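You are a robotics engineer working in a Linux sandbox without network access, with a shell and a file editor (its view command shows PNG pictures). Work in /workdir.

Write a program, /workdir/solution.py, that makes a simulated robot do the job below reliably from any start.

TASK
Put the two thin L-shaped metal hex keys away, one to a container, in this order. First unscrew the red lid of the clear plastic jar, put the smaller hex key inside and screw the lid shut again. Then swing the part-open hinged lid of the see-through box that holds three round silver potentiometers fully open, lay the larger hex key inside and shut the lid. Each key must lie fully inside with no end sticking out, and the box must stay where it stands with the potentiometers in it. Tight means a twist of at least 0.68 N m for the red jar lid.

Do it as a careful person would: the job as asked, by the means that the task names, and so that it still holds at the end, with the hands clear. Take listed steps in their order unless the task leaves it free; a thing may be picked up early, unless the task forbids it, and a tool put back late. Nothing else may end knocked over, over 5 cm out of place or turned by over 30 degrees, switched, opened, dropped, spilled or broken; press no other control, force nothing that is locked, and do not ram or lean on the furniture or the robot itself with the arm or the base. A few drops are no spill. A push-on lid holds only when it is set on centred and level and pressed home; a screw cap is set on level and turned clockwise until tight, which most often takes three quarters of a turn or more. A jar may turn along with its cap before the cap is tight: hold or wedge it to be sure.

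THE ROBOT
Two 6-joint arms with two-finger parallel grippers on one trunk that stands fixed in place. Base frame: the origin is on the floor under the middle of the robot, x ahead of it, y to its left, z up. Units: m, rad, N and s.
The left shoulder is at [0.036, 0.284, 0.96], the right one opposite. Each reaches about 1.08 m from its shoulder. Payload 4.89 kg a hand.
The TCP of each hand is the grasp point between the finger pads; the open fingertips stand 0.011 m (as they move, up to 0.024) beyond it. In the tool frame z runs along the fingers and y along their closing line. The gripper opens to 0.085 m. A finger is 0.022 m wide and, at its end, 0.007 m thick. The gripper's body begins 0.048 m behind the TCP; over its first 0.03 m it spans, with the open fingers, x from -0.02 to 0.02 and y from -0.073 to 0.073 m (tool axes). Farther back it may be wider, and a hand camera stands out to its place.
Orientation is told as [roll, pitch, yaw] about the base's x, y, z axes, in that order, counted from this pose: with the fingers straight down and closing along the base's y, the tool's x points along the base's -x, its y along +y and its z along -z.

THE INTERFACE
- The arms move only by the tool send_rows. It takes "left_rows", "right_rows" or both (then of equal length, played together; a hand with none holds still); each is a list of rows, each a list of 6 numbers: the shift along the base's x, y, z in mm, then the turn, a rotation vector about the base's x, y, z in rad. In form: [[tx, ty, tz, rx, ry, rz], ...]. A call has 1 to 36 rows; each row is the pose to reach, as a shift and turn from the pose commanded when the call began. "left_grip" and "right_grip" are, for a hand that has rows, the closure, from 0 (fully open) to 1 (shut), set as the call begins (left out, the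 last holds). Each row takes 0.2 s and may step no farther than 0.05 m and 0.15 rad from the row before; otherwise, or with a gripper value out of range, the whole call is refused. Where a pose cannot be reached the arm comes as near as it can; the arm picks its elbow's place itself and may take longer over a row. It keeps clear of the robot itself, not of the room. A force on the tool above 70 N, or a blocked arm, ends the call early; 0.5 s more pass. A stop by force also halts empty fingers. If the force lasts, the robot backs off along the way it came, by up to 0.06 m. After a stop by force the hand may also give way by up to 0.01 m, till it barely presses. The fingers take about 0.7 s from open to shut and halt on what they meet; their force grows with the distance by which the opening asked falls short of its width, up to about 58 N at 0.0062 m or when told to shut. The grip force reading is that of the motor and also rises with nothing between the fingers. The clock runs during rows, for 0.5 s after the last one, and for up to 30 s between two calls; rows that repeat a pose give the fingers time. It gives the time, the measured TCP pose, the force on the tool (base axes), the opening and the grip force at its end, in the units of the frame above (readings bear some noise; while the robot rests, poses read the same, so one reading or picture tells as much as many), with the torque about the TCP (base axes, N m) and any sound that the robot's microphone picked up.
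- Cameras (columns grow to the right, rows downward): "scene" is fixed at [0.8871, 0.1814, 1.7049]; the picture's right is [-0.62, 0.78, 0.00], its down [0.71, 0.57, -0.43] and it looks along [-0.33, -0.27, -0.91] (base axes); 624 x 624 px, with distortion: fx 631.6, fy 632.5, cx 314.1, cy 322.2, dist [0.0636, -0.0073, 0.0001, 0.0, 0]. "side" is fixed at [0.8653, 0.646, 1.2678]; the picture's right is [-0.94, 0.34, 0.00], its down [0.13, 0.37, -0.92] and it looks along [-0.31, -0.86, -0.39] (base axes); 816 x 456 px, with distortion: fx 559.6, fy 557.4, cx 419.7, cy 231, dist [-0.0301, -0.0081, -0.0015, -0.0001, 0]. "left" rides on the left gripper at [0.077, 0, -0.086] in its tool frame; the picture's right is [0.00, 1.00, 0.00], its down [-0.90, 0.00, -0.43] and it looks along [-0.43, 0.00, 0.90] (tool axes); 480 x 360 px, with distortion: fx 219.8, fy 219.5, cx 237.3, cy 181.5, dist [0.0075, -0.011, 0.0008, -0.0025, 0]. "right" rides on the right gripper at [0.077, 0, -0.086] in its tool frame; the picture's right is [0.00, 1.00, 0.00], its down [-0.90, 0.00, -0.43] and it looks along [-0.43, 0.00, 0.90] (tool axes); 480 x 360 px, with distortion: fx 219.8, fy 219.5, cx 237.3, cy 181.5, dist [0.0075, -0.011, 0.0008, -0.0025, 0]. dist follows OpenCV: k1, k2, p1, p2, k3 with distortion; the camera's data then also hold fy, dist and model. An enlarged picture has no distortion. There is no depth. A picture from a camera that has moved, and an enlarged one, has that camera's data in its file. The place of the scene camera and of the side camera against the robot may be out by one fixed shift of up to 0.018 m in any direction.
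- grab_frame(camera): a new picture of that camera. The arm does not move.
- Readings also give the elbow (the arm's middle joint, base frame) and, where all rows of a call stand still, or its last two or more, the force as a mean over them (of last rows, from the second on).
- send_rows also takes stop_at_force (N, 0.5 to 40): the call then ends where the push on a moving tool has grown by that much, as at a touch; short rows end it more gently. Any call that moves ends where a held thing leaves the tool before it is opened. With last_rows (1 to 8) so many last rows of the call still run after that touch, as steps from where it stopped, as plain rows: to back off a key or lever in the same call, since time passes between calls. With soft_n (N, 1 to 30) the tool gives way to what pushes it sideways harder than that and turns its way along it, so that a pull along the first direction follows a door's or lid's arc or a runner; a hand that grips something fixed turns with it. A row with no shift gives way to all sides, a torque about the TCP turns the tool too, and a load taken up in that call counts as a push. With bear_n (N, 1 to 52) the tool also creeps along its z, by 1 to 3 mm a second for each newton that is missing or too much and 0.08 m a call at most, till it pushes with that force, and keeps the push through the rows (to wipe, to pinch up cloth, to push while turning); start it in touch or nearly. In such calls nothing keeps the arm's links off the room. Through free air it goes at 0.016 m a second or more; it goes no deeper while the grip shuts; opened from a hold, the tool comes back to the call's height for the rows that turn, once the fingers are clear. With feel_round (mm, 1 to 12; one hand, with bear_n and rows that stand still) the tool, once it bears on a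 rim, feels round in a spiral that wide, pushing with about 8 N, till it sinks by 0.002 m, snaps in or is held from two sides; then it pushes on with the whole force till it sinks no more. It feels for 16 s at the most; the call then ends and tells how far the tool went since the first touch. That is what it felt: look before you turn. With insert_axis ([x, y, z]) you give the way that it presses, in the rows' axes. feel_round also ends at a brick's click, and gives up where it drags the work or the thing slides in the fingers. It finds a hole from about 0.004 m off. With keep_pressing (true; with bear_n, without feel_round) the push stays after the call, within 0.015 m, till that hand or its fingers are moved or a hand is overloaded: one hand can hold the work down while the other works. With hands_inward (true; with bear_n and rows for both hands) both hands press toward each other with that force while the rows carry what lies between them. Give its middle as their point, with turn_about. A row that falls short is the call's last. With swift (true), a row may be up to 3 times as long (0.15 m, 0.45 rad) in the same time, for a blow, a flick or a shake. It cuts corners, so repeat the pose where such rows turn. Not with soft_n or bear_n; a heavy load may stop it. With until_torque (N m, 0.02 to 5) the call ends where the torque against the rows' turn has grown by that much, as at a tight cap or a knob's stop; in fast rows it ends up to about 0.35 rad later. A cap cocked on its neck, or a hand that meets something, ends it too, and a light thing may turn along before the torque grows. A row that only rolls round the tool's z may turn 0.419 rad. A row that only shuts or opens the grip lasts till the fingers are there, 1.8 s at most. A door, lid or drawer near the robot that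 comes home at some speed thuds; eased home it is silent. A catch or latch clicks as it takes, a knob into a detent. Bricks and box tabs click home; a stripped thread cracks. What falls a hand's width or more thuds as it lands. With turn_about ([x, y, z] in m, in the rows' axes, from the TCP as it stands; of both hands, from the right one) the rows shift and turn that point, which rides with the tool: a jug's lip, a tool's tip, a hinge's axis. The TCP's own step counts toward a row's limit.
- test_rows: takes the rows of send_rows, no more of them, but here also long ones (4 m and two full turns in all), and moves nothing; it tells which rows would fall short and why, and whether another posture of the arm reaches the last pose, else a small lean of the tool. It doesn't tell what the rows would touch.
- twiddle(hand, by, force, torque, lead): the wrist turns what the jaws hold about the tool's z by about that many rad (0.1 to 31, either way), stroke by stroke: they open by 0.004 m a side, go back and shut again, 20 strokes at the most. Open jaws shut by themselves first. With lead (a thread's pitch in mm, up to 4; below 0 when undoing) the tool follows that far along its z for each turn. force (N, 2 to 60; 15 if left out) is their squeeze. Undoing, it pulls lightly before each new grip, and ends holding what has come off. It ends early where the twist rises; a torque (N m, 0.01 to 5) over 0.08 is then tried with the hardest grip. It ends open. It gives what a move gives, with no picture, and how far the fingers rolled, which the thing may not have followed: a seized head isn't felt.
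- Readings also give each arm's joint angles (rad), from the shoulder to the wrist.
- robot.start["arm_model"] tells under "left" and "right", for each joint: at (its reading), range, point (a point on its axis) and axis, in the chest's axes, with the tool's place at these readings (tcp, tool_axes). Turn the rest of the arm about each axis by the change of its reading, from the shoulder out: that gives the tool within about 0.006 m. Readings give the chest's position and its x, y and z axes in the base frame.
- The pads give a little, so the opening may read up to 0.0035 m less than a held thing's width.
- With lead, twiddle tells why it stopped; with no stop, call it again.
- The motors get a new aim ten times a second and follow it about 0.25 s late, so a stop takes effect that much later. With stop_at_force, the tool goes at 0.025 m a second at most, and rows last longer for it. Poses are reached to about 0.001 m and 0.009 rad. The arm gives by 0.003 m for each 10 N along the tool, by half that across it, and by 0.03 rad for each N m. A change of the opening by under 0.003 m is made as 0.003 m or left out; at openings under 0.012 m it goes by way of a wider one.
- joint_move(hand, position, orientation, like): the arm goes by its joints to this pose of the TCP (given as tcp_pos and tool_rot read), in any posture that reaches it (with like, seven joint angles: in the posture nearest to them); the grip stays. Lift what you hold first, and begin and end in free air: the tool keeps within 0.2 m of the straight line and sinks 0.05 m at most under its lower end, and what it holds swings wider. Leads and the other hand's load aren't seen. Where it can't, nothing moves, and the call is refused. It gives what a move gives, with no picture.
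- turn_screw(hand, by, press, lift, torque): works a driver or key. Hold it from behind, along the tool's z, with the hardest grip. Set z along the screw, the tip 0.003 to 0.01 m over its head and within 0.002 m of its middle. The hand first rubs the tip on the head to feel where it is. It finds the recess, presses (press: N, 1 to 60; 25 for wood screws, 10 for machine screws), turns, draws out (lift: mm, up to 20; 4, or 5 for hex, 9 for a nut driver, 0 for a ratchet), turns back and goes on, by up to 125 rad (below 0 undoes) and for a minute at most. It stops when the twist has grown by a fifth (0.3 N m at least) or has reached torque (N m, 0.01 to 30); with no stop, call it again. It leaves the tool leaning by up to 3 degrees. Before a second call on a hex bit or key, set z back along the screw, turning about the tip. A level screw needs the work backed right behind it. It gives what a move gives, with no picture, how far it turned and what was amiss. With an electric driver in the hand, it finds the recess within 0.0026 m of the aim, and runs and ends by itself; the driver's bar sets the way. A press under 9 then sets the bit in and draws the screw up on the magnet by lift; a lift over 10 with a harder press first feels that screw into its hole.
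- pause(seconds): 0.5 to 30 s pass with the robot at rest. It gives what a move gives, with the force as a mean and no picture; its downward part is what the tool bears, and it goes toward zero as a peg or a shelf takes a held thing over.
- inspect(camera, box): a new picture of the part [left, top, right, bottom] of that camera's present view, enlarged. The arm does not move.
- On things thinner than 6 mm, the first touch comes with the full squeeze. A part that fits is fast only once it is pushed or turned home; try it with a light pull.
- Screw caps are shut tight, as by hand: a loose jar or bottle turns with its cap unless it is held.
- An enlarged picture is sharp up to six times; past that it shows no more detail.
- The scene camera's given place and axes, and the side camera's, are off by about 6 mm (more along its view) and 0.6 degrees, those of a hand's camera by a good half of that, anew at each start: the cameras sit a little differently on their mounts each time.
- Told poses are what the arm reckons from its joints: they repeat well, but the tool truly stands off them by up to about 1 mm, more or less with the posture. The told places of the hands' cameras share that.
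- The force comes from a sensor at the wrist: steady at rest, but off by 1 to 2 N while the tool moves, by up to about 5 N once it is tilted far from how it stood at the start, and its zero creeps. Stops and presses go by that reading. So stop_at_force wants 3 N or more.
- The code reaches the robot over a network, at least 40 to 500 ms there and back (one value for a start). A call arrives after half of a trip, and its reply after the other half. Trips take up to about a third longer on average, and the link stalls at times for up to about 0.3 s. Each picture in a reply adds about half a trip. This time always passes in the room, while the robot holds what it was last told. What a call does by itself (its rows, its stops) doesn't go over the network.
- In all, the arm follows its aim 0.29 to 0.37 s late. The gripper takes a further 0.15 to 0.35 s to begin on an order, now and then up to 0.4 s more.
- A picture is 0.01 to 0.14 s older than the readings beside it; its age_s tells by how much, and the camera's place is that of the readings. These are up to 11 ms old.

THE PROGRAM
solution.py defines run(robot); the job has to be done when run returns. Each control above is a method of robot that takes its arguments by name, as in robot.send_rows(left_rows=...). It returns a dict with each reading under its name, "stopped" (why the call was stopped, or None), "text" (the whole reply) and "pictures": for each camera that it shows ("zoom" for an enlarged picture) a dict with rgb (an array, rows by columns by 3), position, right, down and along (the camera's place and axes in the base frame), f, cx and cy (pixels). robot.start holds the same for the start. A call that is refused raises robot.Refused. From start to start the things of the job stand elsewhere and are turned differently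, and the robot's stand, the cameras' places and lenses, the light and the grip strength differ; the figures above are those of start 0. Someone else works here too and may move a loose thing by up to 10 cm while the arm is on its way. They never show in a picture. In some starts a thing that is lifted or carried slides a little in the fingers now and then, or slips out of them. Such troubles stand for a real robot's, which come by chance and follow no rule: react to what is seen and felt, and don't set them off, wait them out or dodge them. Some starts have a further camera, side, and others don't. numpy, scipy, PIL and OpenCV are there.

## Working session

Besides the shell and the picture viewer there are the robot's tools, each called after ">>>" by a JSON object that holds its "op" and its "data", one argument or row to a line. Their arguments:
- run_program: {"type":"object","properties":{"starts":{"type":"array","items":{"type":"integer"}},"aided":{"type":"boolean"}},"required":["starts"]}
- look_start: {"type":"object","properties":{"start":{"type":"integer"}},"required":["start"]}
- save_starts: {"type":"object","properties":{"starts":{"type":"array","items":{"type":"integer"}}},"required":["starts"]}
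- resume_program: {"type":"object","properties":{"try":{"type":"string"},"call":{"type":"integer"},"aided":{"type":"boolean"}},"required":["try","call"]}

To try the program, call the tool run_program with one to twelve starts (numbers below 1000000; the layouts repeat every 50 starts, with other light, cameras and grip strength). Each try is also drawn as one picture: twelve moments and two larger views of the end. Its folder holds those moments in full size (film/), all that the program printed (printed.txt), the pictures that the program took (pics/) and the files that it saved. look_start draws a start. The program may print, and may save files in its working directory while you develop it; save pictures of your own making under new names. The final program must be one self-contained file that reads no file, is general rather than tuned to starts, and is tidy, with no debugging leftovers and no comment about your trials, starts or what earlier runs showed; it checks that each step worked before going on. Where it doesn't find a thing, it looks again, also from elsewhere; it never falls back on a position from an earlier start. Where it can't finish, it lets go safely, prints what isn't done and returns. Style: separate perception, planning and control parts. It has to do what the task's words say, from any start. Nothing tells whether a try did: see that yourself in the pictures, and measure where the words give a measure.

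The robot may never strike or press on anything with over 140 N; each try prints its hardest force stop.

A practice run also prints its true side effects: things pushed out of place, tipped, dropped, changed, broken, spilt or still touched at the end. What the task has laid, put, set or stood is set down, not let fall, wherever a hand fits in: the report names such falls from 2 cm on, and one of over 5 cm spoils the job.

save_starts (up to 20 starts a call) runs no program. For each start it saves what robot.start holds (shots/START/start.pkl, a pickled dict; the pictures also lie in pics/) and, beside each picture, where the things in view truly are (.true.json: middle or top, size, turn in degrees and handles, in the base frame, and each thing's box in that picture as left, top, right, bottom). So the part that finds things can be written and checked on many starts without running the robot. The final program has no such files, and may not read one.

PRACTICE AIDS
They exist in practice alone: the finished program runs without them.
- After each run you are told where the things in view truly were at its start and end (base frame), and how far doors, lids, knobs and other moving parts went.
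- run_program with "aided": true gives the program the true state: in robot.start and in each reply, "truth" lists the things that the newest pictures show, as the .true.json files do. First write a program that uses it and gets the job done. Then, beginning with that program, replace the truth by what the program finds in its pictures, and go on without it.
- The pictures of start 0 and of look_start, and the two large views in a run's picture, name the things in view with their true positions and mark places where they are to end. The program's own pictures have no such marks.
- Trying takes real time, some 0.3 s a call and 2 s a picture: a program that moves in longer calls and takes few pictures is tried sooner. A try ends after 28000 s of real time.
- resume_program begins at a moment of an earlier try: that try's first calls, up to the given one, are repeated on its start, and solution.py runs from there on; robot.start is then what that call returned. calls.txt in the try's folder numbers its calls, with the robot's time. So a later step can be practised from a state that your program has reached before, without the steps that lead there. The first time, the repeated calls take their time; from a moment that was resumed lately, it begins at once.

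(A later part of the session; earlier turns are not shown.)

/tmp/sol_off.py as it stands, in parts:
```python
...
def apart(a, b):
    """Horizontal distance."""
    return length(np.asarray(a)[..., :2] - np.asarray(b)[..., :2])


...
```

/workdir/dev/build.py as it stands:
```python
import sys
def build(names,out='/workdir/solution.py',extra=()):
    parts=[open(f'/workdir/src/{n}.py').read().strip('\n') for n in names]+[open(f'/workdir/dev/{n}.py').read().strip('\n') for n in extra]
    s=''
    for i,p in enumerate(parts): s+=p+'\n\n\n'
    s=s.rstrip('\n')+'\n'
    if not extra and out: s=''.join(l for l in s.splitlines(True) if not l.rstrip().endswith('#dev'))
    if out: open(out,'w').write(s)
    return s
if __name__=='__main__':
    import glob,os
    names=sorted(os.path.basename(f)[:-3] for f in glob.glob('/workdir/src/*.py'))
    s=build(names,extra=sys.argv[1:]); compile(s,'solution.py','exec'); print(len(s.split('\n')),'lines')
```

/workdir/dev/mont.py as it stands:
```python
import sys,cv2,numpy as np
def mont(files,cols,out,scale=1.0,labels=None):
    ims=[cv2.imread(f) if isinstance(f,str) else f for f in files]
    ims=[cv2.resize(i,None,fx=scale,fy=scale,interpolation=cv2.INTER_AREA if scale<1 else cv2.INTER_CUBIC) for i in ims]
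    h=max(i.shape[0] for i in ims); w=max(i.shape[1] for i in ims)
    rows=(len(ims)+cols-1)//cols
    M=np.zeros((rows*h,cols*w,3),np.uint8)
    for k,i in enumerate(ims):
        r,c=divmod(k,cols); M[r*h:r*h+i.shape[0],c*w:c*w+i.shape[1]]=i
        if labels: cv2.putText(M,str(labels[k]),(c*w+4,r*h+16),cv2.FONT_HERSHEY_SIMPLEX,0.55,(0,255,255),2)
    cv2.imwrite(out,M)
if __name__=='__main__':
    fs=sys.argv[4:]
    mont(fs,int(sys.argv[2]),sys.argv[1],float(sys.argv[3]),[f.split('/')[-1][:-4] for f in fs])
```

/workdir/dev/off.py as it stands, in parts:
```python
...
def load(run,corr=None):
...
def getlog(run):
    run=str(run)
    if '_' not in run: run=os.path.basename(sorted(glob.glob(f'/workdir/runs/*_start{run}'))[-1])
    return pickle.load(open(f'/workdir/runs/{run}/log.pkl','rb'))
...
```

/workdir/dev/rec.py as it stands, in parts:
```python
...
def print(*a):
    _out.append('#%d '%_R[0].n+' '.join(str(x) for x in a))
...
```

```bash
cd /workdir && cat src/30_chain.py src/31_routes.py src/22_ground.py; cat dev/asktest.py dev/ask.py dev/droptest.py
```

```text
# ======================================================================================
# Planning: reach, clearance and routes
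# ======================================================================================

class Chain:
    """Kinematics of one arm in closed form.

    Its angles are pan, three pitches, wrist swing and roll. The wrist is either in its usual posture
    or flipped, which keeps it high when the fingers point sideways.
    """
    LEAST_BEND, MOST_SWING, MOST_ROLL = 0.17, 1.25, 3.03

    def __init__(self, model, chest):
        real = [index for index, axis in enumerate(model['axis']) if length(axis) > 0]
        points, axes = np.array(model['point'])[real] + chest, np.array(model['axis'])[real]
        tool = Pose(np.array(model['tcp']) + chest, np.array(model['tool_axes']).T)
        self.base = points[0]
        self.upper, self.fore = (length(np.cross(points[i + 1] - points[i], axes[1])) for i in (1, 2))
        self.offset = dot(points[4] - points[0], axes[1])
        self.link = abs(dot(points[5] - points[4], axes[4]))
        self.hand = length(np.cross(tool.p - points[4], axes[4]))
        self._real, self._readings, self._angles = real, np.array(model['at']), self.solve(tool)[0]
        self._signs = np.sign(dot(axes, [UP, *[axes[1]] * 3, heading(self._angles[0]), tool.R[:, 2]]))

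    def solve(self, pose, flipped=False):
        """The angles for a pose, and how far they stay within their limits."""
        fingers = pose.R[..., 2]
        wrist = pose.p - self.hand * fingers - self.base
        pan = bearing(wrist) - np.arcsin(np.clip(self.offset / apart(wrist, 0 * UP), -1, 1))
        ahead, aside = heading(pan), heading(pan + math.pi / 2)
        link = np.cross(fingers, aside) * (-1 if flipped else 1)
        link /= length(link)[..., None]
        out, high = dot(wrist - self.link * link, ahead), (wrist - self.link * link)[..., 2]
        bend = np.arccos(np.clip((out ** 2 + high ** 2 - self.upper ** 2 - self.fore ** 2)
                                 / (2 * self.upper * self.fore), -1, 1))
        pitch = np.arctan2(out, high) - np.arctan2(self.fore * np.sin(bend), self.upper + self.fore * np.cos(bend))
        nod = np.arctan2(dot(link, ahead), link[..., 2]) % math.tau - pitch - bend
        swing = np.arcsin(dot(fingers, aside))
        roll = np.arctan2(-dot(pose.R[..., 0], np.cross(fingers, link)), -dot(pose.R[..., 0], link))
        angles = np.stack([pan, pitch, bend, nod, math.pi - swing if flipped else swing, roll], -1)
        return angles, np.min([bend - self.LEAST_BEND, self.MOST_SWING - abs(swing), self.MOST_ROLL - abs(roll)], 0)

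    def place(self, angles):
        """The tool's poses for rows of angles, and the centres of balls that cover the arm."""
        pan, pitch, bend, nod, swing, roll = (angles[..., [i]] for i in range(6))
        ahead, aside = heading(pan[..., 0]), heading(pan[..., 0] + math.pi / 2)
        upper, fore, link = (np.sin(a) * ahead + np.cos(a) * UP for a in (pitch, pitch + bend, pitch + bend + nod))
        fingers = np.cos(swing) * np.cross(aside, link) + np.sin(swing) * aside
        x_axis = -np.cos(roll) * link - np.sin(roll) * np.cross(fingers, link)
        elbow = self.base + self.upper * upper
        fore_end = elbow + self.fore * fore
        wrist = fore_end + self.offset * aside + self.link * link
        balls = [elbow + share * self.fore * fore for share in (0, 0.25, 0.5, 0.75, 1)]
        balls += [fore_end + share * self.offset * aside for share in (0.5, 1)]
        balls += [wrist + share * self.link * link for share in (-1.3, -0.5)]
        balls += [wrist + depth * fingers for depth in (-0.03, 0.02, 0.07)]
        tool = Pose(wrist + self.hand * fingers, np.stack([x_axis, np.cross(fingers, x_axis), fingers], -1))
        return tool, np.stack(balls, -2)

    def readings(self, angles):
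        """The robot's own joint readings for these angles."""
        readings = self._readings.copy()
        readings[self._real] += self._signs * (angles - self._angles)
        readings[-2:] = wrap(readings[-2:])
        return readings

class Relief:
    """How high things stand on the bench: the surveyed clutter, and posts (x, y, top, radius) for all else."""
    CELL = 0.001

    def __init__(self, ground, posts):
        self.ground, self.posts = ground, posts[np.argsort(posts[:, 2])]
        self.sheet = Sheet(*WORK_AREA, self.CELL)
        self._widened = {}

    def _heights(self, margin):
        if margin not in self._widened:
            heights = np.zeros(self.sheet.shape, np.float32)
            for x, y, top, radius in self.posts:
                row, column = (np.array([x, y]) - self.sheet.low) / self.CELL
                cv2.circle(heights, (round(8 * column), round(8 * row)), round(8 * (radius + margin) / self.CELL),
                           float(top), cv2.FILLED, shift=3)
            self._widened[margin] = heights, self.ground.clutter(margin)
        return self._widened[margin]

    def room(self, points, margin):
        """How far each set of points may sink before it comes within the margin of a thing."""
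        posts, clutter = self._heights(margin)
        tops = np.maximum(posts[self.sheet.index(points)], clutter[self.ground.sheet.index(points)])
        return (points[..., 2] - tops).min(-1) - margin


ARM_RADIUS = 0.06
ARM_SKIN = np.vstack([circle(0 * UP, ARM_RADIUS, 8), circle(-0.7 * ARM_RADIUS * UP, 0.7 * ARM_RADIUS, 6)])
MARGINS = (0.003, 0.008, 0.016)
HOVER, TOP_LEVEL = 0.025, 0.24

# Where a hand is to work its joints keep this far from their limits; on the way there they may use it up.
RESERVE = 0.13

# What hangs high over the sides of the bench is not surveyed, so there the arms keep under this height.
HEADROOM, MIDDLE_HALF_WIDTH = 0.55, 0.3


def post_rows(points, radius):
    points = np.reshape(points, (-1, 3))
    return np.column_stack([points, np.full(len(points), radius)])


def arm_balls(arm):
    return arm.chain.place(arm.chain.solve(arm.pose, arm.flipped)[0])[1]


def arm_posts(arm):
    return np.vstack([post_rows(arm.pose.apply(hand_points(arm.opening)), 0.005),
                      post_rows(arm_balls(arm) + ARM_RADIUS * UP, ARM_RADIUS)])


def arm_silhouette(arm):
    """Convex pieces that cover the arm from its elbow on."""
    balls = arm_balls(arm)[:, None] + 1.25 * ARM_SKIN
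    return [arm.pose.apply(1.1 * hand_points(arm.opening)), *np.hstack([balls[:-1], balls[1:]])]


def margin_of(arm, relief, poses, skin, flipped=False, reserve=RESERVE):
    """For each pose the widest of the margins that hand and arm keep there; 0 if none or out of reach."""
    angles, slack = arm.chain.solve(poses, flipped)
    limbs = arm.chain.place(angles)[1][..., None, :] + ARM_SKIN
    limbs = limbs.reshape(*limbs.shape[:-3], -1, 3)
    over_bench = limbs[..., 2] - relief.ground.height
    at_the_side = (abs(limbs[..., 1]) > MIDDLE_HALF_WIDTH) & (relief.ground.inset(limbs) > -0.05)
    reachable = (slack > reserve) & ((over_bench > MARGINS[-1]) & ~(at_the_side & (over_bench > HEADROOM))).all(-1)
    points = np.concatenate([poses.apply(skin), limbs], -2)
    return reachable * np.max([margin * (relief.room(points, margin) > 0) for margin in MARGINS], 0)


def at_level(arm, pose, level):
    """The pose brought to a level, and drawn toward the shoulder as far as the reach demands."""
    inward = heading(bearing(arm.chain.base - pose.p))
    for pull in np.arange(0, 0.3, 0.02):
        via = Pose(lift(pose.p + pull * inward, level), pose.R)
        if arm.chain.solve(via, arm.flipped)[1] > RESERVE:
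            break
    return via


def sweep(arm, *corners):
    """Closely spaced poses from the present one through the corners, as the joints would go but at even heights."""
    corners = stack([arm.pose, *corners])
    way = along_line(np.column_stack([arm.chain.solve(corners, arm.flipped)[0], corners.p[:, 2]]), 0.012)
    places, axes = arm.chain.place(way[:, :-1])[0]
    return Pose(lift(places, way[:, -1]), axes)


def plan_route(arm, relief, goal):
    """The rows of a free way for the empty hand; unless the goal is near, it leads well above all."""
    bench, start, skin = relief.ground.height, arm.pose, hand_points(arm.opening)
    rises = (0.0, 0.1, 0.14, 0.18, TOP_LEVEL)[0 if apart(start.p, goal.p) < 0.1 else 2:]
    for margin, rise in itertools.product(MARGINS[::-1], rises):
        vias = [at_level(arm, end, np.clip(end.p[2], bench + rise, bench + TOP_LEVEL)) for end in (start, goal)]
        poses = sweep(arm, *vias, goal)
        from_start, from_goal = length(poses.p - start.p), length(poses.p - goal.p)
        needed = np.where(np.minimum(from_start, from_goal) < 0.025, MARGINS[0], margin) * (from_start > 0.01)
        above_bench = poses.apply(skin)[..., 2].min(-1) - bench > needed - 0.002
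        if (above_bench & (margin_of(arm, relief, poses, skin, arm.flipped, 0.0) >= needed)).all():
            return thinned(poses, 0.04)
    raise Trouble(f'no free way for the {arm.side} arm to {goal.p.round(3)}')


def cheapest_path(places, costs, step):
    """The way from the first of the places to the second, by steps that cost their length times their ends' costs."""
    near, far = spatial.KDTree(places).query_pairs(step, output_type='ndarray').T
    tolls = (length(places[near] - places[far]) + 1e-6) * (costs[near] + costs[far])
    _, before = sparse.csgraph.dijkstra(sparse.coo_array((tolls, (near, far)), shape=(len(places),) * 2),
                                        directed=False, indices=1, return_predecessors=True)
    path = [0]
    while before[path[-1]] >= 0:
        path.append(before[path[-1]])
    return places[path] if path[-1] == 1 else None


def plan_carry(arm, relief, goal):
    """The rows of a way that keeps a load low and off the bench's edge, so that it comes to no harm if it slips out."""
    ground, start, turns = relief.ground, arm.pose, sweep(arm, goal).R
    skin = np.vstack([hand_points(arm.opening), arm.load.points])
    ends = np.array([start.p[:2], goal.p[:2] + 1e-5])

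    def lowest_poses(places):
        """The hand as low as it may go at each place, turned as far as its way has come, and the cost of being there."""
        share = apart(places, ends[0]) / (apart(places, ends[0]) + apart(places, ends[1]))
        axes = turns[np.rint((1 - np.cos(math.pi * share)) / 2 * (len(turns) - 1)).astype(int)]
        points = Pose(lift(places, 0.0), axes).apply(skin)
        floor = ground.height + 0.02 - points[..., 2].min(-1)
        heights = np.array([np.maximum(floor, -relief.room(points, margin)) for margin in MARGINS])
        free = [margin_of(arm, relief, Pose(lift(places, z), axes), skin[:0], reserve=0.0) > 0 for z in heights]
        costs = np.where(free, 100 * (heights - floor) + 0.01 / np.array(MARGINS)[:, None], np.inf)
        return (Pose(lift(places, np.choose(costs.argmin(0), heights)), axes),
                costs.min(0) + 12 * np.exp(-ground.inset(places) / 0.03))

    grid = Sheet(ends.min(0) - 0.14, ends.max(0) + 0.14, 0.01).points(0.0).reshape(-1, 3)[:, :2]
    places = np.vstack([ends, grid[ground.inset(grid) > 0]])
    path = cheapest_path(places, lowest_poses(places)[1], 0.015)
    if path is None:
        raise Trouble(f'no free way for the {arm.side} hand and its load to {goal.p.round(3)}')
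    poses = lowest_poses(along_line(path, length(np.diff(path, axis=0)).sum() / 300))[0]
    way, heights = np.r_[0, np.cumsum(apart(poses.p[1:], poses.p[:-1]))], poses.p[:, 2]
    heights[[0, -1]] = np.maximum(heights[[0, -1]], [start.p[2], goal.p[2]])
    poses.p[:, 2] = (heights - 2 * abs(way - way[:, None])).max(1)
    up, down = between(start, poses.pick(0), 0.002), between(poses.pick(-1), goal, 0.002)
    return thinned(stack([start, *up, *map(poses.pick, range(len(way))), *down]), 0.014)


def thinned(poses, step, angle_step=0.11):
    """Rows out of closely spaced poses; they start and end gently."""
    turns = Rotation.from_matrix(poses.R[1:] @ poses.R[:-1].swapaxes(1, 2)).magnitude()
    spent = np.cumsum(np.r_[0, np.maximum(length(np.diff(poses.p, axis=0)) / step, turns / angle_step)])
    marks = np.linspace(0, spent[-1], math.ceil(spent[-1] / 0.9) + 2)
    marks = np.r_[marks[1] / 3, marks[1:-1], marks[-1] - marks[1] / 3, marks[-1]]
    return [poses.pick(min(index, len(spent) - 1)) for index in np.searchsorted(spent, marks)]


def plan_vantage(arm, relief, target, offset, aside):
    """(cost, pose) from which the hand's camera sees the target freely.

    The hand stands at about that offset from it, in its own axes, and is turned aside by about that angle.
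    """
    outward = bearing(target - arm.chain.base)
    options = list(itertools.product(np.radians(np.arange(-180, 180, 20)), np.radians([0, 12, 24, 36]), (0, 0.04)))
    poses = stack([Pose(target, hand_axes(outward + aside + swing, lean, outward))
                   .times(Pose(np.array(offset), np.eye(3))).backed(farther) for swing, lean, farther in options])
    eye = poses.apply(CAMERA_IN_TOOL[None])
    sight = eye + np.linspace(0, 0.75, 30)[:, None] * (target - eye)
    cost = abs(np.array(options)) @ [0.5, 2.0, 8.0] + 2.0 * (relief.room(sight, MARGINS[1]) < 0)
    skin = np.vstack([hand_points(opening) for opening in (arm.opening, FULL_OPENING / 2, FULL_OPENING)])
    cost[margin_of(arm, relief, poses, skin) < MARGINS[-1]] = np.inf
    return cost.min(), poses.pick(cost.argmin())


def park_pose(arm):
    return Pose(np.array([0.45, math.copysign(0.45, arm.chain.base[1]), arm.chain.base[2] + 0.24]), hand_axes(0.0))


def survey_poses(arm):
    """Two pairs of poses for stereo views of the arm's half of the bench, and a lower one between them."""
    sign, level = np.sign(arm.chain.base[1]), park_pose(arm).p[2]
    stations = ((0.7, 0.04, 0, 0, 0), (0.7, -0.04, 0, 0, 0), (0.74, 0, -0.08, 90, 0),
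                (0.74, -0.04, 0.05, 155, 35), (0.74, 0.04, 0.05, 155, 35))
    return [Pose(np.array([x, sign * (0.15 + aside) - 0.05, level + rise]),
                 hand_axes(-sign * radians(yaw), radians(lean), 0.0)) for x, aside, rise, yaw, lean in stations]
def disc(radius):
    reach = math.ceil(radius)
    return np.uint8(np.hypot(*np.ogrid[-reach:reach + 1, -reach:reach + 1]) <= radius + 0.3)


class Stereo:
    """The surface that two views taken side by side along y show, by its parallax against the bench."""

    def __init__(self, pair, height):
        first, second = sorted(pair, key=lambda view: view.pose.p[1])
        self.eye, self.height = first.pose.p, height
        self.sheet = Sheet(np.array(WORK_AREA[0]) - (0, 0.35), np.array(WORK_AREA[1]) + 0.3, 0.002)
        self.plane, pictures, masks = self.sheet.points(height), [], []
        for view in (first, second):
            colours, shown = view.sample(self.plane, cv2.GaussianBlur(np.float32(view.rgb), (0, 0), 0.6))
            shown = cv2.morphologyEx(np.uint8(shown), cv2.MORPH_OPEN, disc(20))
            pictures.append(np.uint8(15.9 * np.sqrt(colours)) * shown[..., None])
            masks.append(cv2.erode(shown, disc(4)) > 0)
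        matcher = cv2.StereoSGBM_create(minDisparity=-6, numDisparities=48, blockSize=5, P1=600, P2=2400,
                                        disp12MaxDiff=1, uniquenessRatio=10, speckleWindowSize=60, speckleRange=1,
                                        mode=cv2.STEREO_SGBM_MODE_HH)
        parallax = cv2.medianBlur(matcher.compute(*pictures), 5) / 16 * self.sheet.cell
        partner = self.sheet.index(self.plane - parallax[..., None] * (0, 1, 0))
        self.valid = (parallax > -6 * self.sheet.cell) & masks[0] & masks[1][partner]
        share = parallax / (second.pose.p[1] - self.eye[1] + parallax)
        self.points = self.plane + (self.eye - self.plane) * share[..., None]

    def sees_through(self, points):
        """Which points hang in what this pair shows to be free air."""
        surface = cv2.dilate(np.where(self.valid, self.points[..., 2], np.inf), disc(3))
        return surface[self.sheet.index(seen_against(self.eye, points, self.height))] < points[:, 2] - 0.025


class Ground:
    """The bench: its height, where it is bare, and how high the things that are no part of the job stand on it."""

    def __init__(self, pairs, height):
        self.height, self.sheet = height, Sheet(*WORK_AREA, 0.004)
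        stereos = [Stereo(pair, height) for pair in pairs]
        points = np.vstack([stereo.points[stereo.valid] for stereo in stereos])
        backdrop = np.vstack([stereo.plane[stereo.valid] for stereo in stereos])
        inside = ((points[:, :2] > WORK_AREA[0]) & (points[:, :2] < WORK_AREA[1])).all(1)
        level = self._density(points[inside & (abs(points[:, 2] - height) < 0.006)])
        patches = ndimage.label(cv2.morphologyEx(np.uint8(level > 1.5), cv2.MORPH_OPEN, disc(4)))[0]
        self.bare = patches == 1 + np.bincount(patches[patches > 0] - 1, minlength=1).argmax()
        if self.bare.sum() * self.sheet.cell ** 2 < 0.05:
            raise Trouble('no bench to be seen')
        front = self.sheet.place(np.column_stack([self.bare.argmax(0), range(self.sheet.shape[1])]))[self.bare.any(0)]
        self._front_edge = stats.siegelslopes(*front.T)
        points = points[inside & (points[:, 2] > height + 0.012) & (self.inset(backdrop) > 0.01)]
        points = points[~np.any([stereo.sees_through(points) for stereo in stereos], 0)]
        self.tops = np.zeros(self.sheet.shape, np.float32)
        np.maximum.at(self.tops, self.sheet.index(points), points[:, 2])
        self.tops = cv2.morphologyEx(self.tops * (self._density(points) > 1), cv2.MORPH_CLOSE, disc(2))
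        self._drop_specks()

    def _density(self, points):
        counts = np.zeros(self.sheet.shape)
        np.add.at(counts, self.sheet.index(points), 1)
        return ndimage.uniform_filter(counts, 3)

    def inset(self, points):
        """How far points lie behind the bench's front edge."""
        return points[..., 0] - np.polyval(self._front_edge, points[..., 1])

    def strike(self, centre, radius):
        """Takes a thing of the job off the map, as it has a model of its own."""
        self.tops[apart(self.sheet.points(0), centre) < radius] = 0
        self._drop_specks()

    def _drop_specks(self):
        patches = ndimage.label(self.tops > 0)[0]
        self.tops[np.bincount(patches.ravel())[patches] < 25] = 0

    def clutter(self, margin):
        return cv2.dilate(self.tops, disc(margin / self.sheet.cell))
exec(open('/workdir/dev/off.py').read()); exec(open('/workdir/dev/ask.py').read())
import re,ast,builtins
def cases(runs=[f'024_start{s}' for s in (0,6,12,13)]):
    for run in runs:
        V,L=load2(run); txt=open(f'/workdir/runs/{run}/out.txt').read(); seen=set(); log,_=getlog(run)
        m=re.search(r'DROP \w+ hex key (\[.*?\]) (\S+)',txt)
        L.box=Box(Pose(np.array(ast.literal_eval(m[1])),about_z(float(m[2]))),FLAP_OPEN,np.array([[0.003,y,0] for y in(-POT_PITCH,0,POT_PITCH)])); L.jar=lift(log[-1]['truth']['plastic jar']['centre'],L.ground.height)
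        for m in re.finditer(r'#(\d+) askew (\w+) hex key (\[.*?\]) (\S+)',txt):
            size=LARGE_KEY if m[2]=='large' else SMALL_KEY; n=int(m[1])
            cs=sorted(c for c in V if isinstance(c,int) and c<=n)
            vs=[V[c] for c in cs[-4:] if '_look_askew' in V[c].tag and 'change' not in V[c].tag]
            t=vs[-1].truth[size.name]; sig=(size.name,tuple(t['centre']))
            if sig in seen: continue
            seen.add(sig)
            a=next(V[c] for c in cs[::-1] if 'change' in V[c].tag)
            b=next(V[c] for c in cs[::-1] if '/box/' in '/'+V[c].tag and length(V[c].tool.p-a.tool.p)<0.0015 and not (V[c].truth[size.name]['centre']==t['centre']) and V[c].truth[size.name]['tilt'] in(0,1,2,178,179,180) and V[c].truth[size.name]['centre'][2]<0.864)
            yield run[4:]+f'#{n}',size,np.array(ast.literal_eval(m[3])),float(m[4]),Change(b,a,L.box.pose.p+0.03*UP),vs,L,t,b,a
def drawkey(v,key,col=(0,255,0)):
    im=bgr(v.rgb) if not hasattr(v,'im') else v.im
    px=v.project(key.line())
    for a in px: cv2.circle(im,tuple(np.int32(a)),2,col,-1)
    return im
# ---- practice only: lets a key go at the wall of the box and tests how it is got back ----
def _run(robot):
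    rig = Rig(robot); job = Job(rig, survey(rig)); look, layout, mover = job.look, job.layout, job.mover
    rng = np.random.default_rng(int(1e6 * rig.arms['left'].pose.p[0] + 1e6*rig.readings['t']) % 1000)
    job.achieve('find the things', lambda: len(layout.keys) == 2, look.everything)
    job.achieve('open the box', job.box_is_open, job.open_box)
    for size in (LARGE_KEY, SMALL_KEY):
        drops = fails = 0
        while drops < 4 and fails < 3:
            try:
                t = robot.truth[size.name]
                if drops and job.key_is_in(size, layout.in_box, POT_HEIGHT): print('IN', robot.truth[size.name]); break
                look.box(); arm = job.fetch_key(size, layout.box.pose.p); fails = 0
                held = arm.load.key
                for _ in range(300):
                    a = rng.uniform(0.5, 1.5) * math.pi; way = heading(a)
                    edge = way * (BOX_HALF / abs(way[:2])).min() + way * (0.002 + rng.normal() * 0.004)
                    axes = about_z(rng.uniform(0, 7)) @ arm.pose.R
                    pose = Pose(layout.box.pose.apply(edge) + (BOX_HEIGHT + 0.011) * UP - axes @ held.middle, axes)
                    if margin_of(arm, mover.relief(), pose, np.vstack([hand_points(0.02), held.line()])): break
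                mover.go(arm, pose); arm.set_opening(0.012); job.leave_load(arm, layout.ground.height); arm.nudge(0.04 * UP, step=0.01)
                drops += 1; print('DROP', size.name, layout.box.pose.p.round(4).tolist(), float(bearing(layout.box.pose.R[:,0])))
            except Trouble as t:
                print('trouble', t); job.recover(); fails += 1
```

```bash
cd /workdir && cat src/26_sights.py dev/rec.py dev/off.py; cat runs/024_start0/out.txt | cut -c1-170 | head -70
```

```text
# ======================================================================================
# Perception: what to look for
#
# A sight spots its thing roughly in a wide view, as a list of (score, place on the bench), and
# measures it in a close view, which gives None if it isn't there.
# ======================================================================================

class Round(NamedTuple):
    """The top of the lid (filled), or the ring of the open jar."""
    centre: np.ndarray
    filled: bool


class RoundSight(NamedTuple):
    name: str
    forms: tuple
    reach = 0.065

    @property
    def height(self):
        return np.mean([height for height, _ in self.forms])

    def spot(self, view, sheet, layout):
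        bench = layout.ground.height
        found = [find_red_round(view, sheet, bench + height, filled) for height, filled in self.forms]
        return [(score, lift(centre, bench)) for score, centre in found if score > 0.3]

    def measure(self, view, place, layout):
        for height, filled in self.forms:
            score, centre = find_red_round(view, Sheet.around(place, self.reach, 0.001), place[2] + height, filled)
            edge = fit_red_edge(view, centre) if score > 0.4 else None
            if edge is not None:
                scale = (LID_RADIUS if filled else RING_RADIUS) / edge[1]
                by_size = view.pose.p + scale * (edge[0] - view.pose.p)
                if abs(by_size[2] - centre[2]) < 0.02:
                    return Round(by_size if filled and by_size[2] > centre[2] + 0.006 else edge[0], filled)
        return None


class BoxSight:
    name, height, reach = 'parts box', 0.03, 0.11

    def spot(self, view, sheet, layout):
        score, row = find_pot_row(view, sheet, layout.ground.height)
        return [(score, row.p)] if score > 0.15 else []

    def measure(self, view, place, layout):
        score, row = find_pot_row(view, Sheet.around(place, 0.06, 0.0005), place[2])
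        likeness, box = fit_box(view, row, layout.ground) if score > 0.25 else (0, None)
        return box if likeness > 0.3 else None


class KeySight(NamedTuple):
    size: KeySize
    height, reach = 0.002, 0.06

    @property
    def name(self):
        return self.size.name

    def _keys(self, view, sheet, layout, **options):
        """(score, key) for what lies on the bench, or on the loose lid, the best first."""
        def lying_on(floor):
            level = floor + self.size.thick / 2
            return find_keys(view, sheet, level, layout.open_bench(sheet.points(level)), **options)

        def over_lid(key):
            return apart(view.locate(view.project(key.middle), layout.lid[2]), layout.lid) < LID_RADIUS

        found = lying_on(layout.ground.height)
        if layout.lid is not None and not layout.jar_covered and apart(sheet.points(0), layout.lid).min() < LID_RADIUS:
            found = ([(score, key) for score, key in found if not over_lid(key)]
                     + [(score, key) for score, key in lying_on(layout.lid[2]) if over_lid(key)])
        return sorted(found, key=lambda pair: -pair[0])

    def spot(self, view, sheet, layout):
        return [(score - 0.15 * (key.size != self.size), lift(key.middle, layout.ground.height))
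                for score, key in self._keys(view, sheet, layout, least=0.25)]

    def measure(self, view, place, layout):
        found = [key for _, key in self._keys(view, Sheet.around(place, self.reach, 0.0006), layout, least=0.3)
                 if key.size == self.size and apart(key.middle, place) < self.reach - 0.035]
        if not found:
            return None
        degrees = round(math.degrees(bearing(found[0].pose.R[:, 0])))
        finer = self._keys(view, Sheet.around(found[0].middle, self.reach, 0.0005), layout,
                           angles=range(degrees - 4, degrees + 5))
        return next((key for _, key in finer if key.is_like(found[0], 0.005)), found[0])


JAR = RoundSight('jar', ((SHUT_JAR_HEIGHT, True), (RING_HEIGHT, False)))
LOOSE_LID = RoundSight('jar lid', ((LID_HEIGHT, True),))
BOX = BoxSight()

# ---- development wrapper (never part of the final file) ----
import pickle as _pk, traceback as _tb, builtins as _bi
_out=[]
def print(*a):
    _out.append('#%d '%_R[0].n+' '.join(str(x) for x in a))
_R=[None]
class _Rec:
    def __init__(s, robot):
        s._r=robot; s.Refused=robot.Refused; s.start={k:v for k,v in robot.start.items() if k!='truth'}; s.truth={}; s.log=[]; s.state={}; s.n=0; s.tag=None; _R[0]=s
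        s._see('start',{},robot.start)
    def _see(s,name,kw,o):
        for x in o.get('truth') or []:
            n=x['name']
            if n in ('volume potentiometer','potentiometer shaft'): continue
            s.truth[n]=x
        s.state.update({k:v for k,v in o.items() if k not in('pictures','truth','text')})
        import sys
        f=sys._getframe(); st=[]
        while f:
            if f.f_code.co_name not in('call','_see','_send','<listcomp>','<genexpr>','<module>','run','__init__','_run') and f.f_globals is globals(): st.append(f.f_code.co_name)
            f=f.f_back
        keep=name in('inspect','grab_frame','start')
        s.log.append(dict(call=s.n,name=name,kw={k:(v if 'rows' not in k else (len(v),v[-1])) for k,v in kw.items()},state={k:v for k,v in s.state.items() if k!='arm_model'},truth=dict(s.truth),tag='/'.join(st[::-1]),text=o.get('text','')[:1500],
             pictures={c:{k:(v if k!='rgb' else cv2.imencode('.jpg',v,[1,97,cv2.IMWRITE_JPEG_SAMPLING_FACTOR,cv2.IMWRITE_JPEG_SAMPLING_FACTOR_444])[1]) for k,v in p.items()} for c,p in (o.get('pictures') or {}).items() if keep}))
    def __getattr__(s,name):
        f=getattr(s._r,name)
        def call(**kw):
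            s.n+=1
            o=f(**kw); s._see(name,kw,o); return {k:v for k,v in o.items() if k!='truth'}
        return call
_run=run; _cal=calibrate; _extra={}
def calibrate(*a):
    r=_cal(*a); _extra['corr']={k:tuple(v) for k,v in r[0].items()}; _extra['height']=r[1]; return r
_Ground=Ground.__init__
def _gi(s,*a):
    _Ground(s,*a); _extra['ground']={k:(tuple(v) if k=='_front_edge' else np.copy(v)) for k,v in s.__dict__.items() if k!='sheet'}
Ground.__init__=_gi
def run(robot):
    r=_Rec(robot)
    try: _run(r)
    except Exception:
        _out.append(_tb.format_exc()); _bi.print('CRASH',_out[-1][-400:])
    finally:
        _pk.dump((r.log,_extra),open('log.pkl','wb')); open('out.txt','w').write('\n'.join(_out)+'\n')
import sys,glob,os,pickle,time
sys.path.insert(0,'/workdir/dev')
from build import build
from mont import mont
_names=sorted(os.path.basename(f)[:-3] for f in glob.glob('/workdir/src/*.py'))
open('/tmp/sol_off.py','w').write(build(_names,out=None))
exec(compile(open('/tmp/sol_off.py').read(),'/tmp/sol_off.py','exec'))
np.set_printoptions(precision=4,suppress=True,linewidth=200)
IDENT=Pose(np.zeros(3),np.eye(3))
def load(run,corr=None):
    log=pickle.load(open(f'/workdir/runs/{run}/log.pkl','rb')); out=[]
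    for e in log:
        for c,p in e['pictures'].items():
            if 'rgb' not in p: continue
            cam=e['kw'].get('camera',c); st=e['state']; hand=(); tool=None
            if cam in('left','right'):
                tool=Pose(np.array(st[cam+'_tcp_pos']),Rotation.from_euler('xyz',st[cam+'_tool_rot']).as_matrix()@TOOL_DOWN)
                hand=[tool.apply(x) for x in hand_silhouette(max(0,st[cam+'_width']))]
                p={**p,'position':tool.apply(CAMERA_IN_TOOL)}
            v=View(cam,p,(corr or {}).get(cam,IDENT),hand); v.tag=e['tag'] or 'start'; v.truth=e['truth']; v.call=e['call']; v.tool=tool; v.state=st
            out.append(v)
    return out
def bgr(a): return np.ascontiguousarray(np.clip(a,0,255).astype(np.uint8)[...,::-1])
def topview(a): return np.ascontiguousarray(a[::-1,::-1])
RUNS12=[f'012_start{s}' for s in (8,10,22,26,43,47,15,48,36,11,17,25)]
RUNS13=[f'013_start{s}' for s in (3,27,33,20,42,45)]
def getlog(run):
    run=str(run)
    if '_' not in run: run=os.path.basename(sorted(glob.glob(f'/workdir/runs/*_start{run}'))[-1])
    return pickle.load(open(f'/workdir/runs/{run}/log.pkl','rb'))
def toolpose(st,side): return Pose(np.array(st[side+'_tcp_pos']),Rotation.from_euler('xyz',st[side+'_tool_rot']).as_matrix()@TOOL_DOWN)
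def load2(run):
    log,ex=getlog(run); out={}; corr={c:Pose(*v) for c,v in ex.get('corr',{}).items()}
    for e in log:
        for c,p in e['pictures'].items():
            cam=e['kw'].get('camera',c); st=e['state']; hand=(); tool=None; p={**p,'rgb':cv2.imdecode(p['rgb'],1)}
            if cam in('left','right'):
                tool=toolpose(st,cam); hand=[tool.apply(x) for x in hand_silhouette(max(0,st[cam+'_width']))]
                p={**p,'position':tool.apply(CAMERA_IN_TOOL)}
            v=View(cam,p,corr.get(cam,IDENT),hand); v.tag=e['tag']; v.truth=e['truth']; v.call=e['call']; v.tool=tool; v.state=st
            out[e['call'] or cam]=v
    L=None
    if 'ground' in ex:
        g=Ground.__new__(Ground); g.__dict__.update(ex['ground']); g.height=float(g.height); g.sheet=Sheet(*WORK_AREA,0.004); L=Layout(g)
    return out,L
def show(views,size=400,cols=3,out='/tmp/m.png'):
    ims=[]
    for v in views:
        im=bgr(v.rgb) if hasattr(v,'rgb') else v
        im=cv2.resize(im,(size,size),interpolation=cv2.INTER_AREA)
        if hasattr(v,'call'): cv2.putText(im,f'{v.call} {v.camera}',(5,18),0,0.6,(255,0,0),2)
        ims.append(im)
    while len(ims)%cols: ims.append(ims[0]*0)
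    cv2.imwrite(out,np.vstack([np.hstack(ims[i:i+cols]) for i in range(0,len(ims),cols)]))
def boxviews():
    out=[]
    for d,h,a in pickle.load(open('/tmp/boxviews.pkl','rb')):
        v=View.__new__(View); v.__dict__.update(d); v.told=Pose(*v.told); v.correction=Pose(*v.correction); out.append((v,h,a))
    return out
#45 Done: find the things.
#47 flap 48.9
#56 flap 120.0
#56 Done: open the box.
#64 hover look 2.7 1.96
#75 DROP large hex key [0.8223, 0.0319, 0.8591] -0.011365875236635566
#102 askew score 0.28
#102 askew large hex key [0.7802, -0.0242, 0.8591] 0.061 [ 0.771 -0.02   0.901]
#110 trouble the left hand did not get hold of the large hex key
#142 askew score 0.29
#142 askew large hex key [0.7879, -0.0152, 0.8591] 0.061 [ 0.789 -0.021  0.895]
#176 askew score 0.5
#176 askew large hex key [0.7002, -0.0285, 0.8591] 0.061 [ 0.693 -0.026  0.874]
#202 hover look 7.4 2.0
#212 trouble the left hand did not get hold of the large hex key
#227 hover look 7.8 2.0
#237 trouble the left hand did not get hold of the large hex key
#254 hover look 2.2 2.36
#264 DROP small hex key [0.8227, 0.0323, 0.8591] -0.009492749869421245
#279 askew score 0.23
#279 askew small hex key [0.8162, 0.0831, 0.8591] 0.061 [0.828 0.084 0.901]
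#295 askew score 0.33
#295 askew small hex key [0.8277, 0.0838, 0.8591] 0.061 [0.821 0.071 0.892]
#304 trouble the left hand did not get hold of the small hex key
#325 askew score 0.36
#325 askew small hex key [0.8206, 0.0707, 0.8591] 0.061 [0.824 0.07  0.886]
#346 askew score 0.34
#346 askew small hex key [0.8239, 0.0701, 0.8591] 0.061 [0.825 0.07  0.884]
#346 trouble no hand gets at the small hex key
#365 askew score 0.36
#365 askew small hex key [0.8245, 0.07, 0.8591] 0.061 [0.826 0.07  0.885]
#386 askew score 0.34
#386 askew small hex key [0.8259, 0.0702, 0.8591] 0.061 [0.821 0.063 0.884]
#386 trouble no hand gets at the small hex key
```

```bash
cd /workdir && cat dev/mock.py
```

```text
# kinematic stand-in for the robot and the sights: tests planners and control flow offline
exec(open('/workdir/dev/world.py').read())
import traceback,builtins
SLIP=float(os.environ.get('SLIP',0)); MOVE=os.environ.get('MOVE'); VERB=os.environ.get('V')
class Mock:
    class Refused(Exception): pass
    def __init__(s,n):
        rig,s.T=world(n%50); s.start=rig.robot.start; s.r={k:v for k,v in s.start.items() if k!='pictures'}; s.rng=np.random.default_rng(n)
        s.P={k:a.pose for k,a in rig.arms.items()}; s.chain={k:a.chain for k,a in rig.arms.items()}; s.w={'left':0.085,'right':0.085}; s.held={'left':None,'right':None}
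        T=s.T; T.lid=T.jar+SHUT_JAR_HEIGHT*UP; s.turned=4.7; s.n=0; s.tq=0; s.inside={}; s.rows=0; s.move_at=s.rng.integers(15,100) if MOVE else -1; s.carry=[]
    def out(s,stopped=None):
        s.n+=1
        for k,p in s.P.items():
            s.r[k+'_tcp_pos']=p.p; s.r[k+'_tool_rot']=Rotation.from_matrix(p.R@TOOL_DOWN).as_euler('xyz'); s.r[k+'_width']=s.w[k]; s.r[k+'_ft_torque']=[0,0,s.tq]
        return {**s.r,'stopped':stopped,'text':''}
    def joint_move(s,hand,position,orientation,like):
        s.P[hand]=Pose(np.array(position),Rotation.from_euler('xyz',orientation).as_matrix()@TOOL_DOWN); return s.out()
    def fall(s,size,scatter=0):
        T=s.T; key=T.keys.pop(size)
        for _ in range(50):
            d=lift(s.rng.normal(size=2)*scatter,0.0); m=key.middle+d
            if apart(m,T.jar)<0.03 or (abs(T.box.pose.local(m)[:2])<BOX_HALF).all(): s.inside[size]=key; s.drop=key.middle[2]-0.86; return
            floor=T.lid[2] if T.lid is not None and not T.jar_covered and apart(m,T.lid)<LID_RADIUS else 0.86
            k2=key._replace(pose=Pose(lift(key.pose.p+d,floor+size.thick/2),about_z(bearing(key.pose.R[:,0])+s.rng.normal()*scatter*30)))
            if not scatter or T.relief().room(k2.line()+0.004*UP,0.002)>0: break
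        T.keys[size]=k2
    def move_jar(s):
        T=s.T
        for _ in range(200):
            d=s.rng.uniform(0.05,0.1)*heading(s.rng.uniform(0,7)); c=T.jar+d
            if T.ground.inset(c)>0.06 and T.relief(('jar',)).room(circle(c+0.02*UP*0,0.04)+0.0151*UP*0+0.0105*UP,0.01)>0 and all(apart(p.p,c)>0.1 or p.p[2]>1.0 for p in s.P.values()):
                if T.jar_covered: T.lid=T.lid+d
                T.jar=c; print('MOVED',s.n,c.round(3)); return
    def send_rows(s,**kw):
        k='left' if 'left_rows' in kw else 'right'; rows=np.array(kw[k+'_rows']); T=s.T; p0=s.P[k]; stopped=None; s.rows+=len(rows)
        if 0<s.move_at<=s.n and len(rows)>8 and 'jar' not in s.held.values() and not any(a.flipped and apart(a.pose.p,T.jar)<0.06 for a in JOB[0].mover.arms): s.move_jar(); s.move_at=-1
        assert 1<=len(rows)<=36,len(rows)
        R=[turn(r[3:]) for r in np.vstack([np.zeros(6),rows])]
        assert length(np.diff(np.vstack([np.zeros(3),rows[:,:3]]),axis=0)).max()<=50
        for a,b in zip(R,R[1:]):
            v=turn_vector(b@a.T); assert length(v)<=0.15 or (length(np.cross(v,p0.R[:,2]))<0.003 and length(v)<0.419),v
        if k+'_grip' in kw:
            w=(1-kw[k+'_grip'])*0.085; h=s.held[k]
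            if w>s.w[k] and h:
                s.held[k]=None; s.tq=0
                if isinstance(h,tuple) and isinstance(h[0],KeySize): s.fall(h[0])
            elif w<s.w[k]:
                if p0.R[2,2]>-0.5 and apart(p0.p,T.jar)<0.008: w=0.0796; s.held[k]='jar'
                elif length(p0.p-T.lid)<0.008: w=0.073; s.held[k]=('lid',T.lid-p0.p)
                elif w==0:
                    for size,key in T.keys.items():
                        q=p0.local(key.pose.apply(key.skeleton(0.001)))
                        if ((abs(q[:,0])<0.011)&(abs(q[:,1])<s.w[k]/2)&(q[:,2]<fingertip(0.003)+0.001)&(q[:,2]>-0.01)).any():
                            ways=[key.pose.R@heading(a) for a in(0.,KEY_BEND)]; sk=min((wrap(2*(bearing(p0.R[:,1])+math.pi/2-bearing(x)))/2 for x in ways),key=abs)
                            c=key.line()[abs(p0.local(key.line())[:,:2]).sum(1).argmin()]
                            kp=Pose(c+about_z(sk)@(key.pose.p-c),about_z(sk)@key.pose.R)
                            w=size.thick; s.held[k]=(size,p0.inverse().times(kp))
            s.w[k]=w
        h=s.held[k]; iskey=isinstance(h,tuple) and isinstance(h[0],KeySize)
        slip=s.rng.integers(len(rows)) if iskey and len(rows)>8 and 'stop_at_force' not in kw and s.rng.random()<SLIP*(0.2 if p0.inverse().times(T.keys[h[0]].pose).R[2,0]**2>0.3 else 1) else -1
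        rel=T.relief(('flap','jar' if 'jar' in s.held.values() or apart(p0.p,T.jar)<0.075 else '','lid',*T.keys)); skin=hand_points(s.w[k]); worst=1
        for i,r in enumerate(rows):
            p=Pose(p0.p+r[:3]/1000,turn(r[3:])@p0.R); pts=p.apply(skin)
            if 'stop_at_force' in kw:
                low=pts[:,2].min(); floor=0.86
                if h and h[0]=='lid': low=p.p[2]+h[1][2]-LID_HEIGHT; floor=0.86+(0.0735 if apart(p.p,T.jar)<0.01 else 0)
                elif apart(p.p,T.box.pose.p)<0.04 and not h and T.box.angle<0.1: floor=0.898
                elif T.lid is not None and not T.jar_covered and s.w[k]<0.03:
                    on=apart(pts,T.lid)<LID_RADIUS
                    if on.any() and pts[on,2].min()<T.lid[2]: low,floor=pts[on,2].min(),T.lid[2]
                if low<floor and r[2]<0: p=p.shifted((floor-low)*UP); stopped='touch'
            else:
                room=min(rel.room(np.vstack([pts]+([p.times(h[1]).apply(T.keys[h[0]].skeleton())] if iskey else [])),0.0),pts[:,2].min()-0.859); worst=min(worst,room)
            if s.chain[k].solve(p,JOB[0].mover.arms[k=='right'].flipped if JOB else False)[1]<-0.02 and JOB: print('UNREACH',s.n,p.p.round(3))
            if h and h[0]=='lid' and apart(p.p,T.jar)<0.01 and p.p[2]<0.96:
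                d=-turn_vector(p.R@s.P[k].R.T)[2]; s.turned=max(0,s.turned+d); s.tq=max(0,(s.turned-4.7)*20)*(d>=0)
                if 'until_torque' in kw and s.tq>0.5: stopped='tight'; s.turned=4.72
            s.P[k]=p
            if iskey: T.keys[h[0]]=T.keys[h[0]]._replace(pose=p.times(h[1])); s.carry.append((h[0].name[0],*T.keys[h[0]].middle))
            if i==slip: s.fall(h[0],0.015); s.held[k]=h=None; s.w[k]=0.0; stopped='left the tool'
            if stopped: break
        if worst<0: print('BUMP',s.n,round(worst,3),[f.name for f in traceback.extract_stack()][-9:-4])
        if h and h[0]=='lid': T.lid=p.p+h[1]
        if VERB: builtins.print(s.n,k,len(rows),(1000*p.p).round(0),round(1000*s.w[k]),stopped or '',[f.name for f in traceback.extract_stack()][-9:-3])
        return s.out(stopped)
PF=Job.push_flap; JI=Job.__init__; JOB=[]
def ji(self,*a): JI(self,*a); JOB[:]=[self]
Job.__init__=ji
class FV:
    def __init__(s,c): s.camera=c
def patch(m):
    T=m.T; g=globals(); JOB.clear()
    def sv(rig):
        for arm in rig.arms.values():
            arm.set_opening(0.02)
            for pose in [park_pose(arm)]+survey_poses(arm)+[park_pose(arm)]: arm.follow(thinned(sweep(arm,pose),0.04))
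        return T.ground
    m.pics=0
    def cu(self,c,*a): m.pics+=1; return FV(c)
    g['survey']=sv; Rig.close_up=cu
    def truth(sight):
        if sight is JAR: return Round(T.lid,True) if T.jar_covered else Round(T.jar+RING_HEIGHT*UP,False)
        if sight is LOOSE_LID: return None if T.jar_covered else Round(T.lid,True)
        if sight is BOX: return T.box
        return T.keys.get(sight.size)
    def place(f): return f.centre if isinstance(f,Round) else f.pose.p if isinstance(f,Box) else f.middle
    def spots(self,sight,views): f=truth(sight); return [] if f is None else [lift(place(f),0.86)]
    def measure(sight,view,p,layout): f=truth(sight); return f if f is not None and apart(place(f),p)<0.025 else None
    RoundSight.measure=BoxSight.measure=KeySight.measure=measure
    g['still_there']=lambda view,top: bool(min(apart(top,T.jar),apart(top,T.lid))<0.005)
    class Ch:
        def __init__(s,*a): pass
        def area(s,holds,h): return 4e-4*((LARGE_KEY if holds.__name__=='in_box' else SMALL_KEY) in m.inside)
    g['Change']=Ch; g['find_key_askew']=lambda *a: None
    def pf(self,arm,poses):
        PF(self,arm,poses); T.box=T.box._replace(angle=FLAP_OPEN if poses[-1].p[0]>poses[0].p[0] else 0.0)
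    Job.push_flap=pf; Lookout._spots=spots
if __name__=='__main__':
  for n in (map(int,sys.argv[1:]) if sys.argv[1:] else range(50)):
    m=Mock(n); patch(m); t=time.time(); lines=[]
    print=lambda *a: (lines.append(' '.join(map(str,a))),VERB and builtins.print(*a))
    try: run(m); res=''
    except Exception as e: res=traceback.format_exc()[-700:]
    builtins.print(n,m.n,'calls',m.pics,'pics',m.rows,'rows %.0fs'%(time.time()-t),len(m.inside),res,[l[:110] for l in lines if any(w in l for w in('rouble','ot done','BUMP','UNREACH','MOVED')) and 'left the tool' not in l][:6] or '',flush=True)
```

```bash
cd /workdir && cat > /tmp/a.py <<'E'
exec(open('/workdir/dev/off.py').read())
log,_=getlog('024_start0')
last=None
for e in log[140:240]:
    t=e['truth']['large hex key']; s=(tuple(t['centre']),t['tilt'],t.get('turn'))
    if s!=last: print(e['call'],e['tag'][-50:],s,t['size'] if 'size' in t else '', np.round(e['state']['left_width'],4)); last=s
print(t)
E
python /tmp/a.py
```

```text
140 key/key/key_is_near_its_place/_look_askew/close_up ((0.787, -0.024, 0.89), 94, None) [0.053, 0.054, 0.004] 0.0
149 fetch_key/pick_up/pinch/take_key/set_opening ((0.787, -0.024, 0.89), 91, None) [0.053, 0.054, 0.004] 0.0043
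150 fetch_key/pick_up/pinch/take_key/lift_off/nudge ((0.787, -0.024, 0.915), 91, None) [0.053, 0.054, 0.004] 0.0043
151 fetch_key/lay_aside/lay_down/go/_travel/follow ((0.695, -0.026, 0.89), 91, None) [0.053, 0.054, 0.004] 0.0043
152 fetch_key/lay_aside/lay_down/set_down/move/follow ((0.695, -0.026, 0.882), 91, None) [0.053, 0.054, 0.004] 0.0043
153 h_key/lay_aside/lay_down/set_down/touch_down/nudge ((0.696, -0.026, 0.878), 91, None) [0.053, 0.054, 0.004] 0.0043
154 fetch_key/lay_aside/lay_down/set_down/set_opening ((0.692, -0.028, 0.869), 90, None) [0.053, 0.054, 0.004] 0.0199
184 fetch_key/pick_up/pinch/take_key/set_opening ((0.692, -0.029, 0.869), 88, None) [0.053, 0.054, 0.004] 0.0043
185 fetch_key/pick_up/pinch/take_key/lift_off/nudge ((0.692, -0.029, 0.894), 88, None) [0.053, 0.054, 0.004] 0.0043
186 fetch_key/lay_aside/lay_down/go/_travel/follow ((0.698, -0.022, 0.881), 88, None) [0.053, 0.054, 0.004] 0.0043
187 fetch_key/lay_aside/lay_down/set_down/move/follow ((0.698, -0.022, 0.874), 88, None) [0.053, 0.054, 0.004] 0.0043
188 h_key/lay_aside/lay_down/set_down/touch_down/nudge ((0.698, -0.022, 0.869), 89, None) [0.053, 0.054, 0.004] 0.0043
189 fetch_key/lay_aside/lay_down/set_down/set_opening ((0.698, -0.022, 0.869), 90, None) [0.053, 0.054, 0.004] 0.0199
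{'name': 'large hex key', 'centre': [0.698, -0.022, 0.869], 'size': [0.053, 0.054, 0.004], 'yaw': 28.0, 'tilt': 90, 'foot_top_z': [0.832, 0.906]}
```

```bash
cd /workdir && cat > /tmp/a.py <<'E'
exec(open('/workdir/dev/off.py').read())
for f in sorted(glob.glob('/workdir/runs/*/log.pkl')):
    run=f.split('/')[-2]
    x=pickle.load(open(f,'rb')); log=x[0] if isinstance(x,tuple) else x
    last={}
    for e in log:
        for n,t in e['truth'].items():
            c=np.array(t.get('centre',[0,0,0]))
            if n in last and apart(c,last[n])>0.015 and ('key' not in n and 'lid' not in n or 'go/' in e['tag'] and not any(0.002<e['state'][s+'_width']<0.006 for s in('left','right')) and 'lid' not in n and c[2]<0.865 and last[n][2]<0.865):
                print(run,e['call'],n,last[n],c,e['tag'][-70:])
            last[n]=c
E
python /tmp/a.py
```

```text
Traceback (most recent call last):
  File "/tmp/a.py", line 4, in <module>
    x=pickle.load(open(f,'rb')); log=x[0] if isinstance(x,tuple) else x
EOFError: Ran out of input
```

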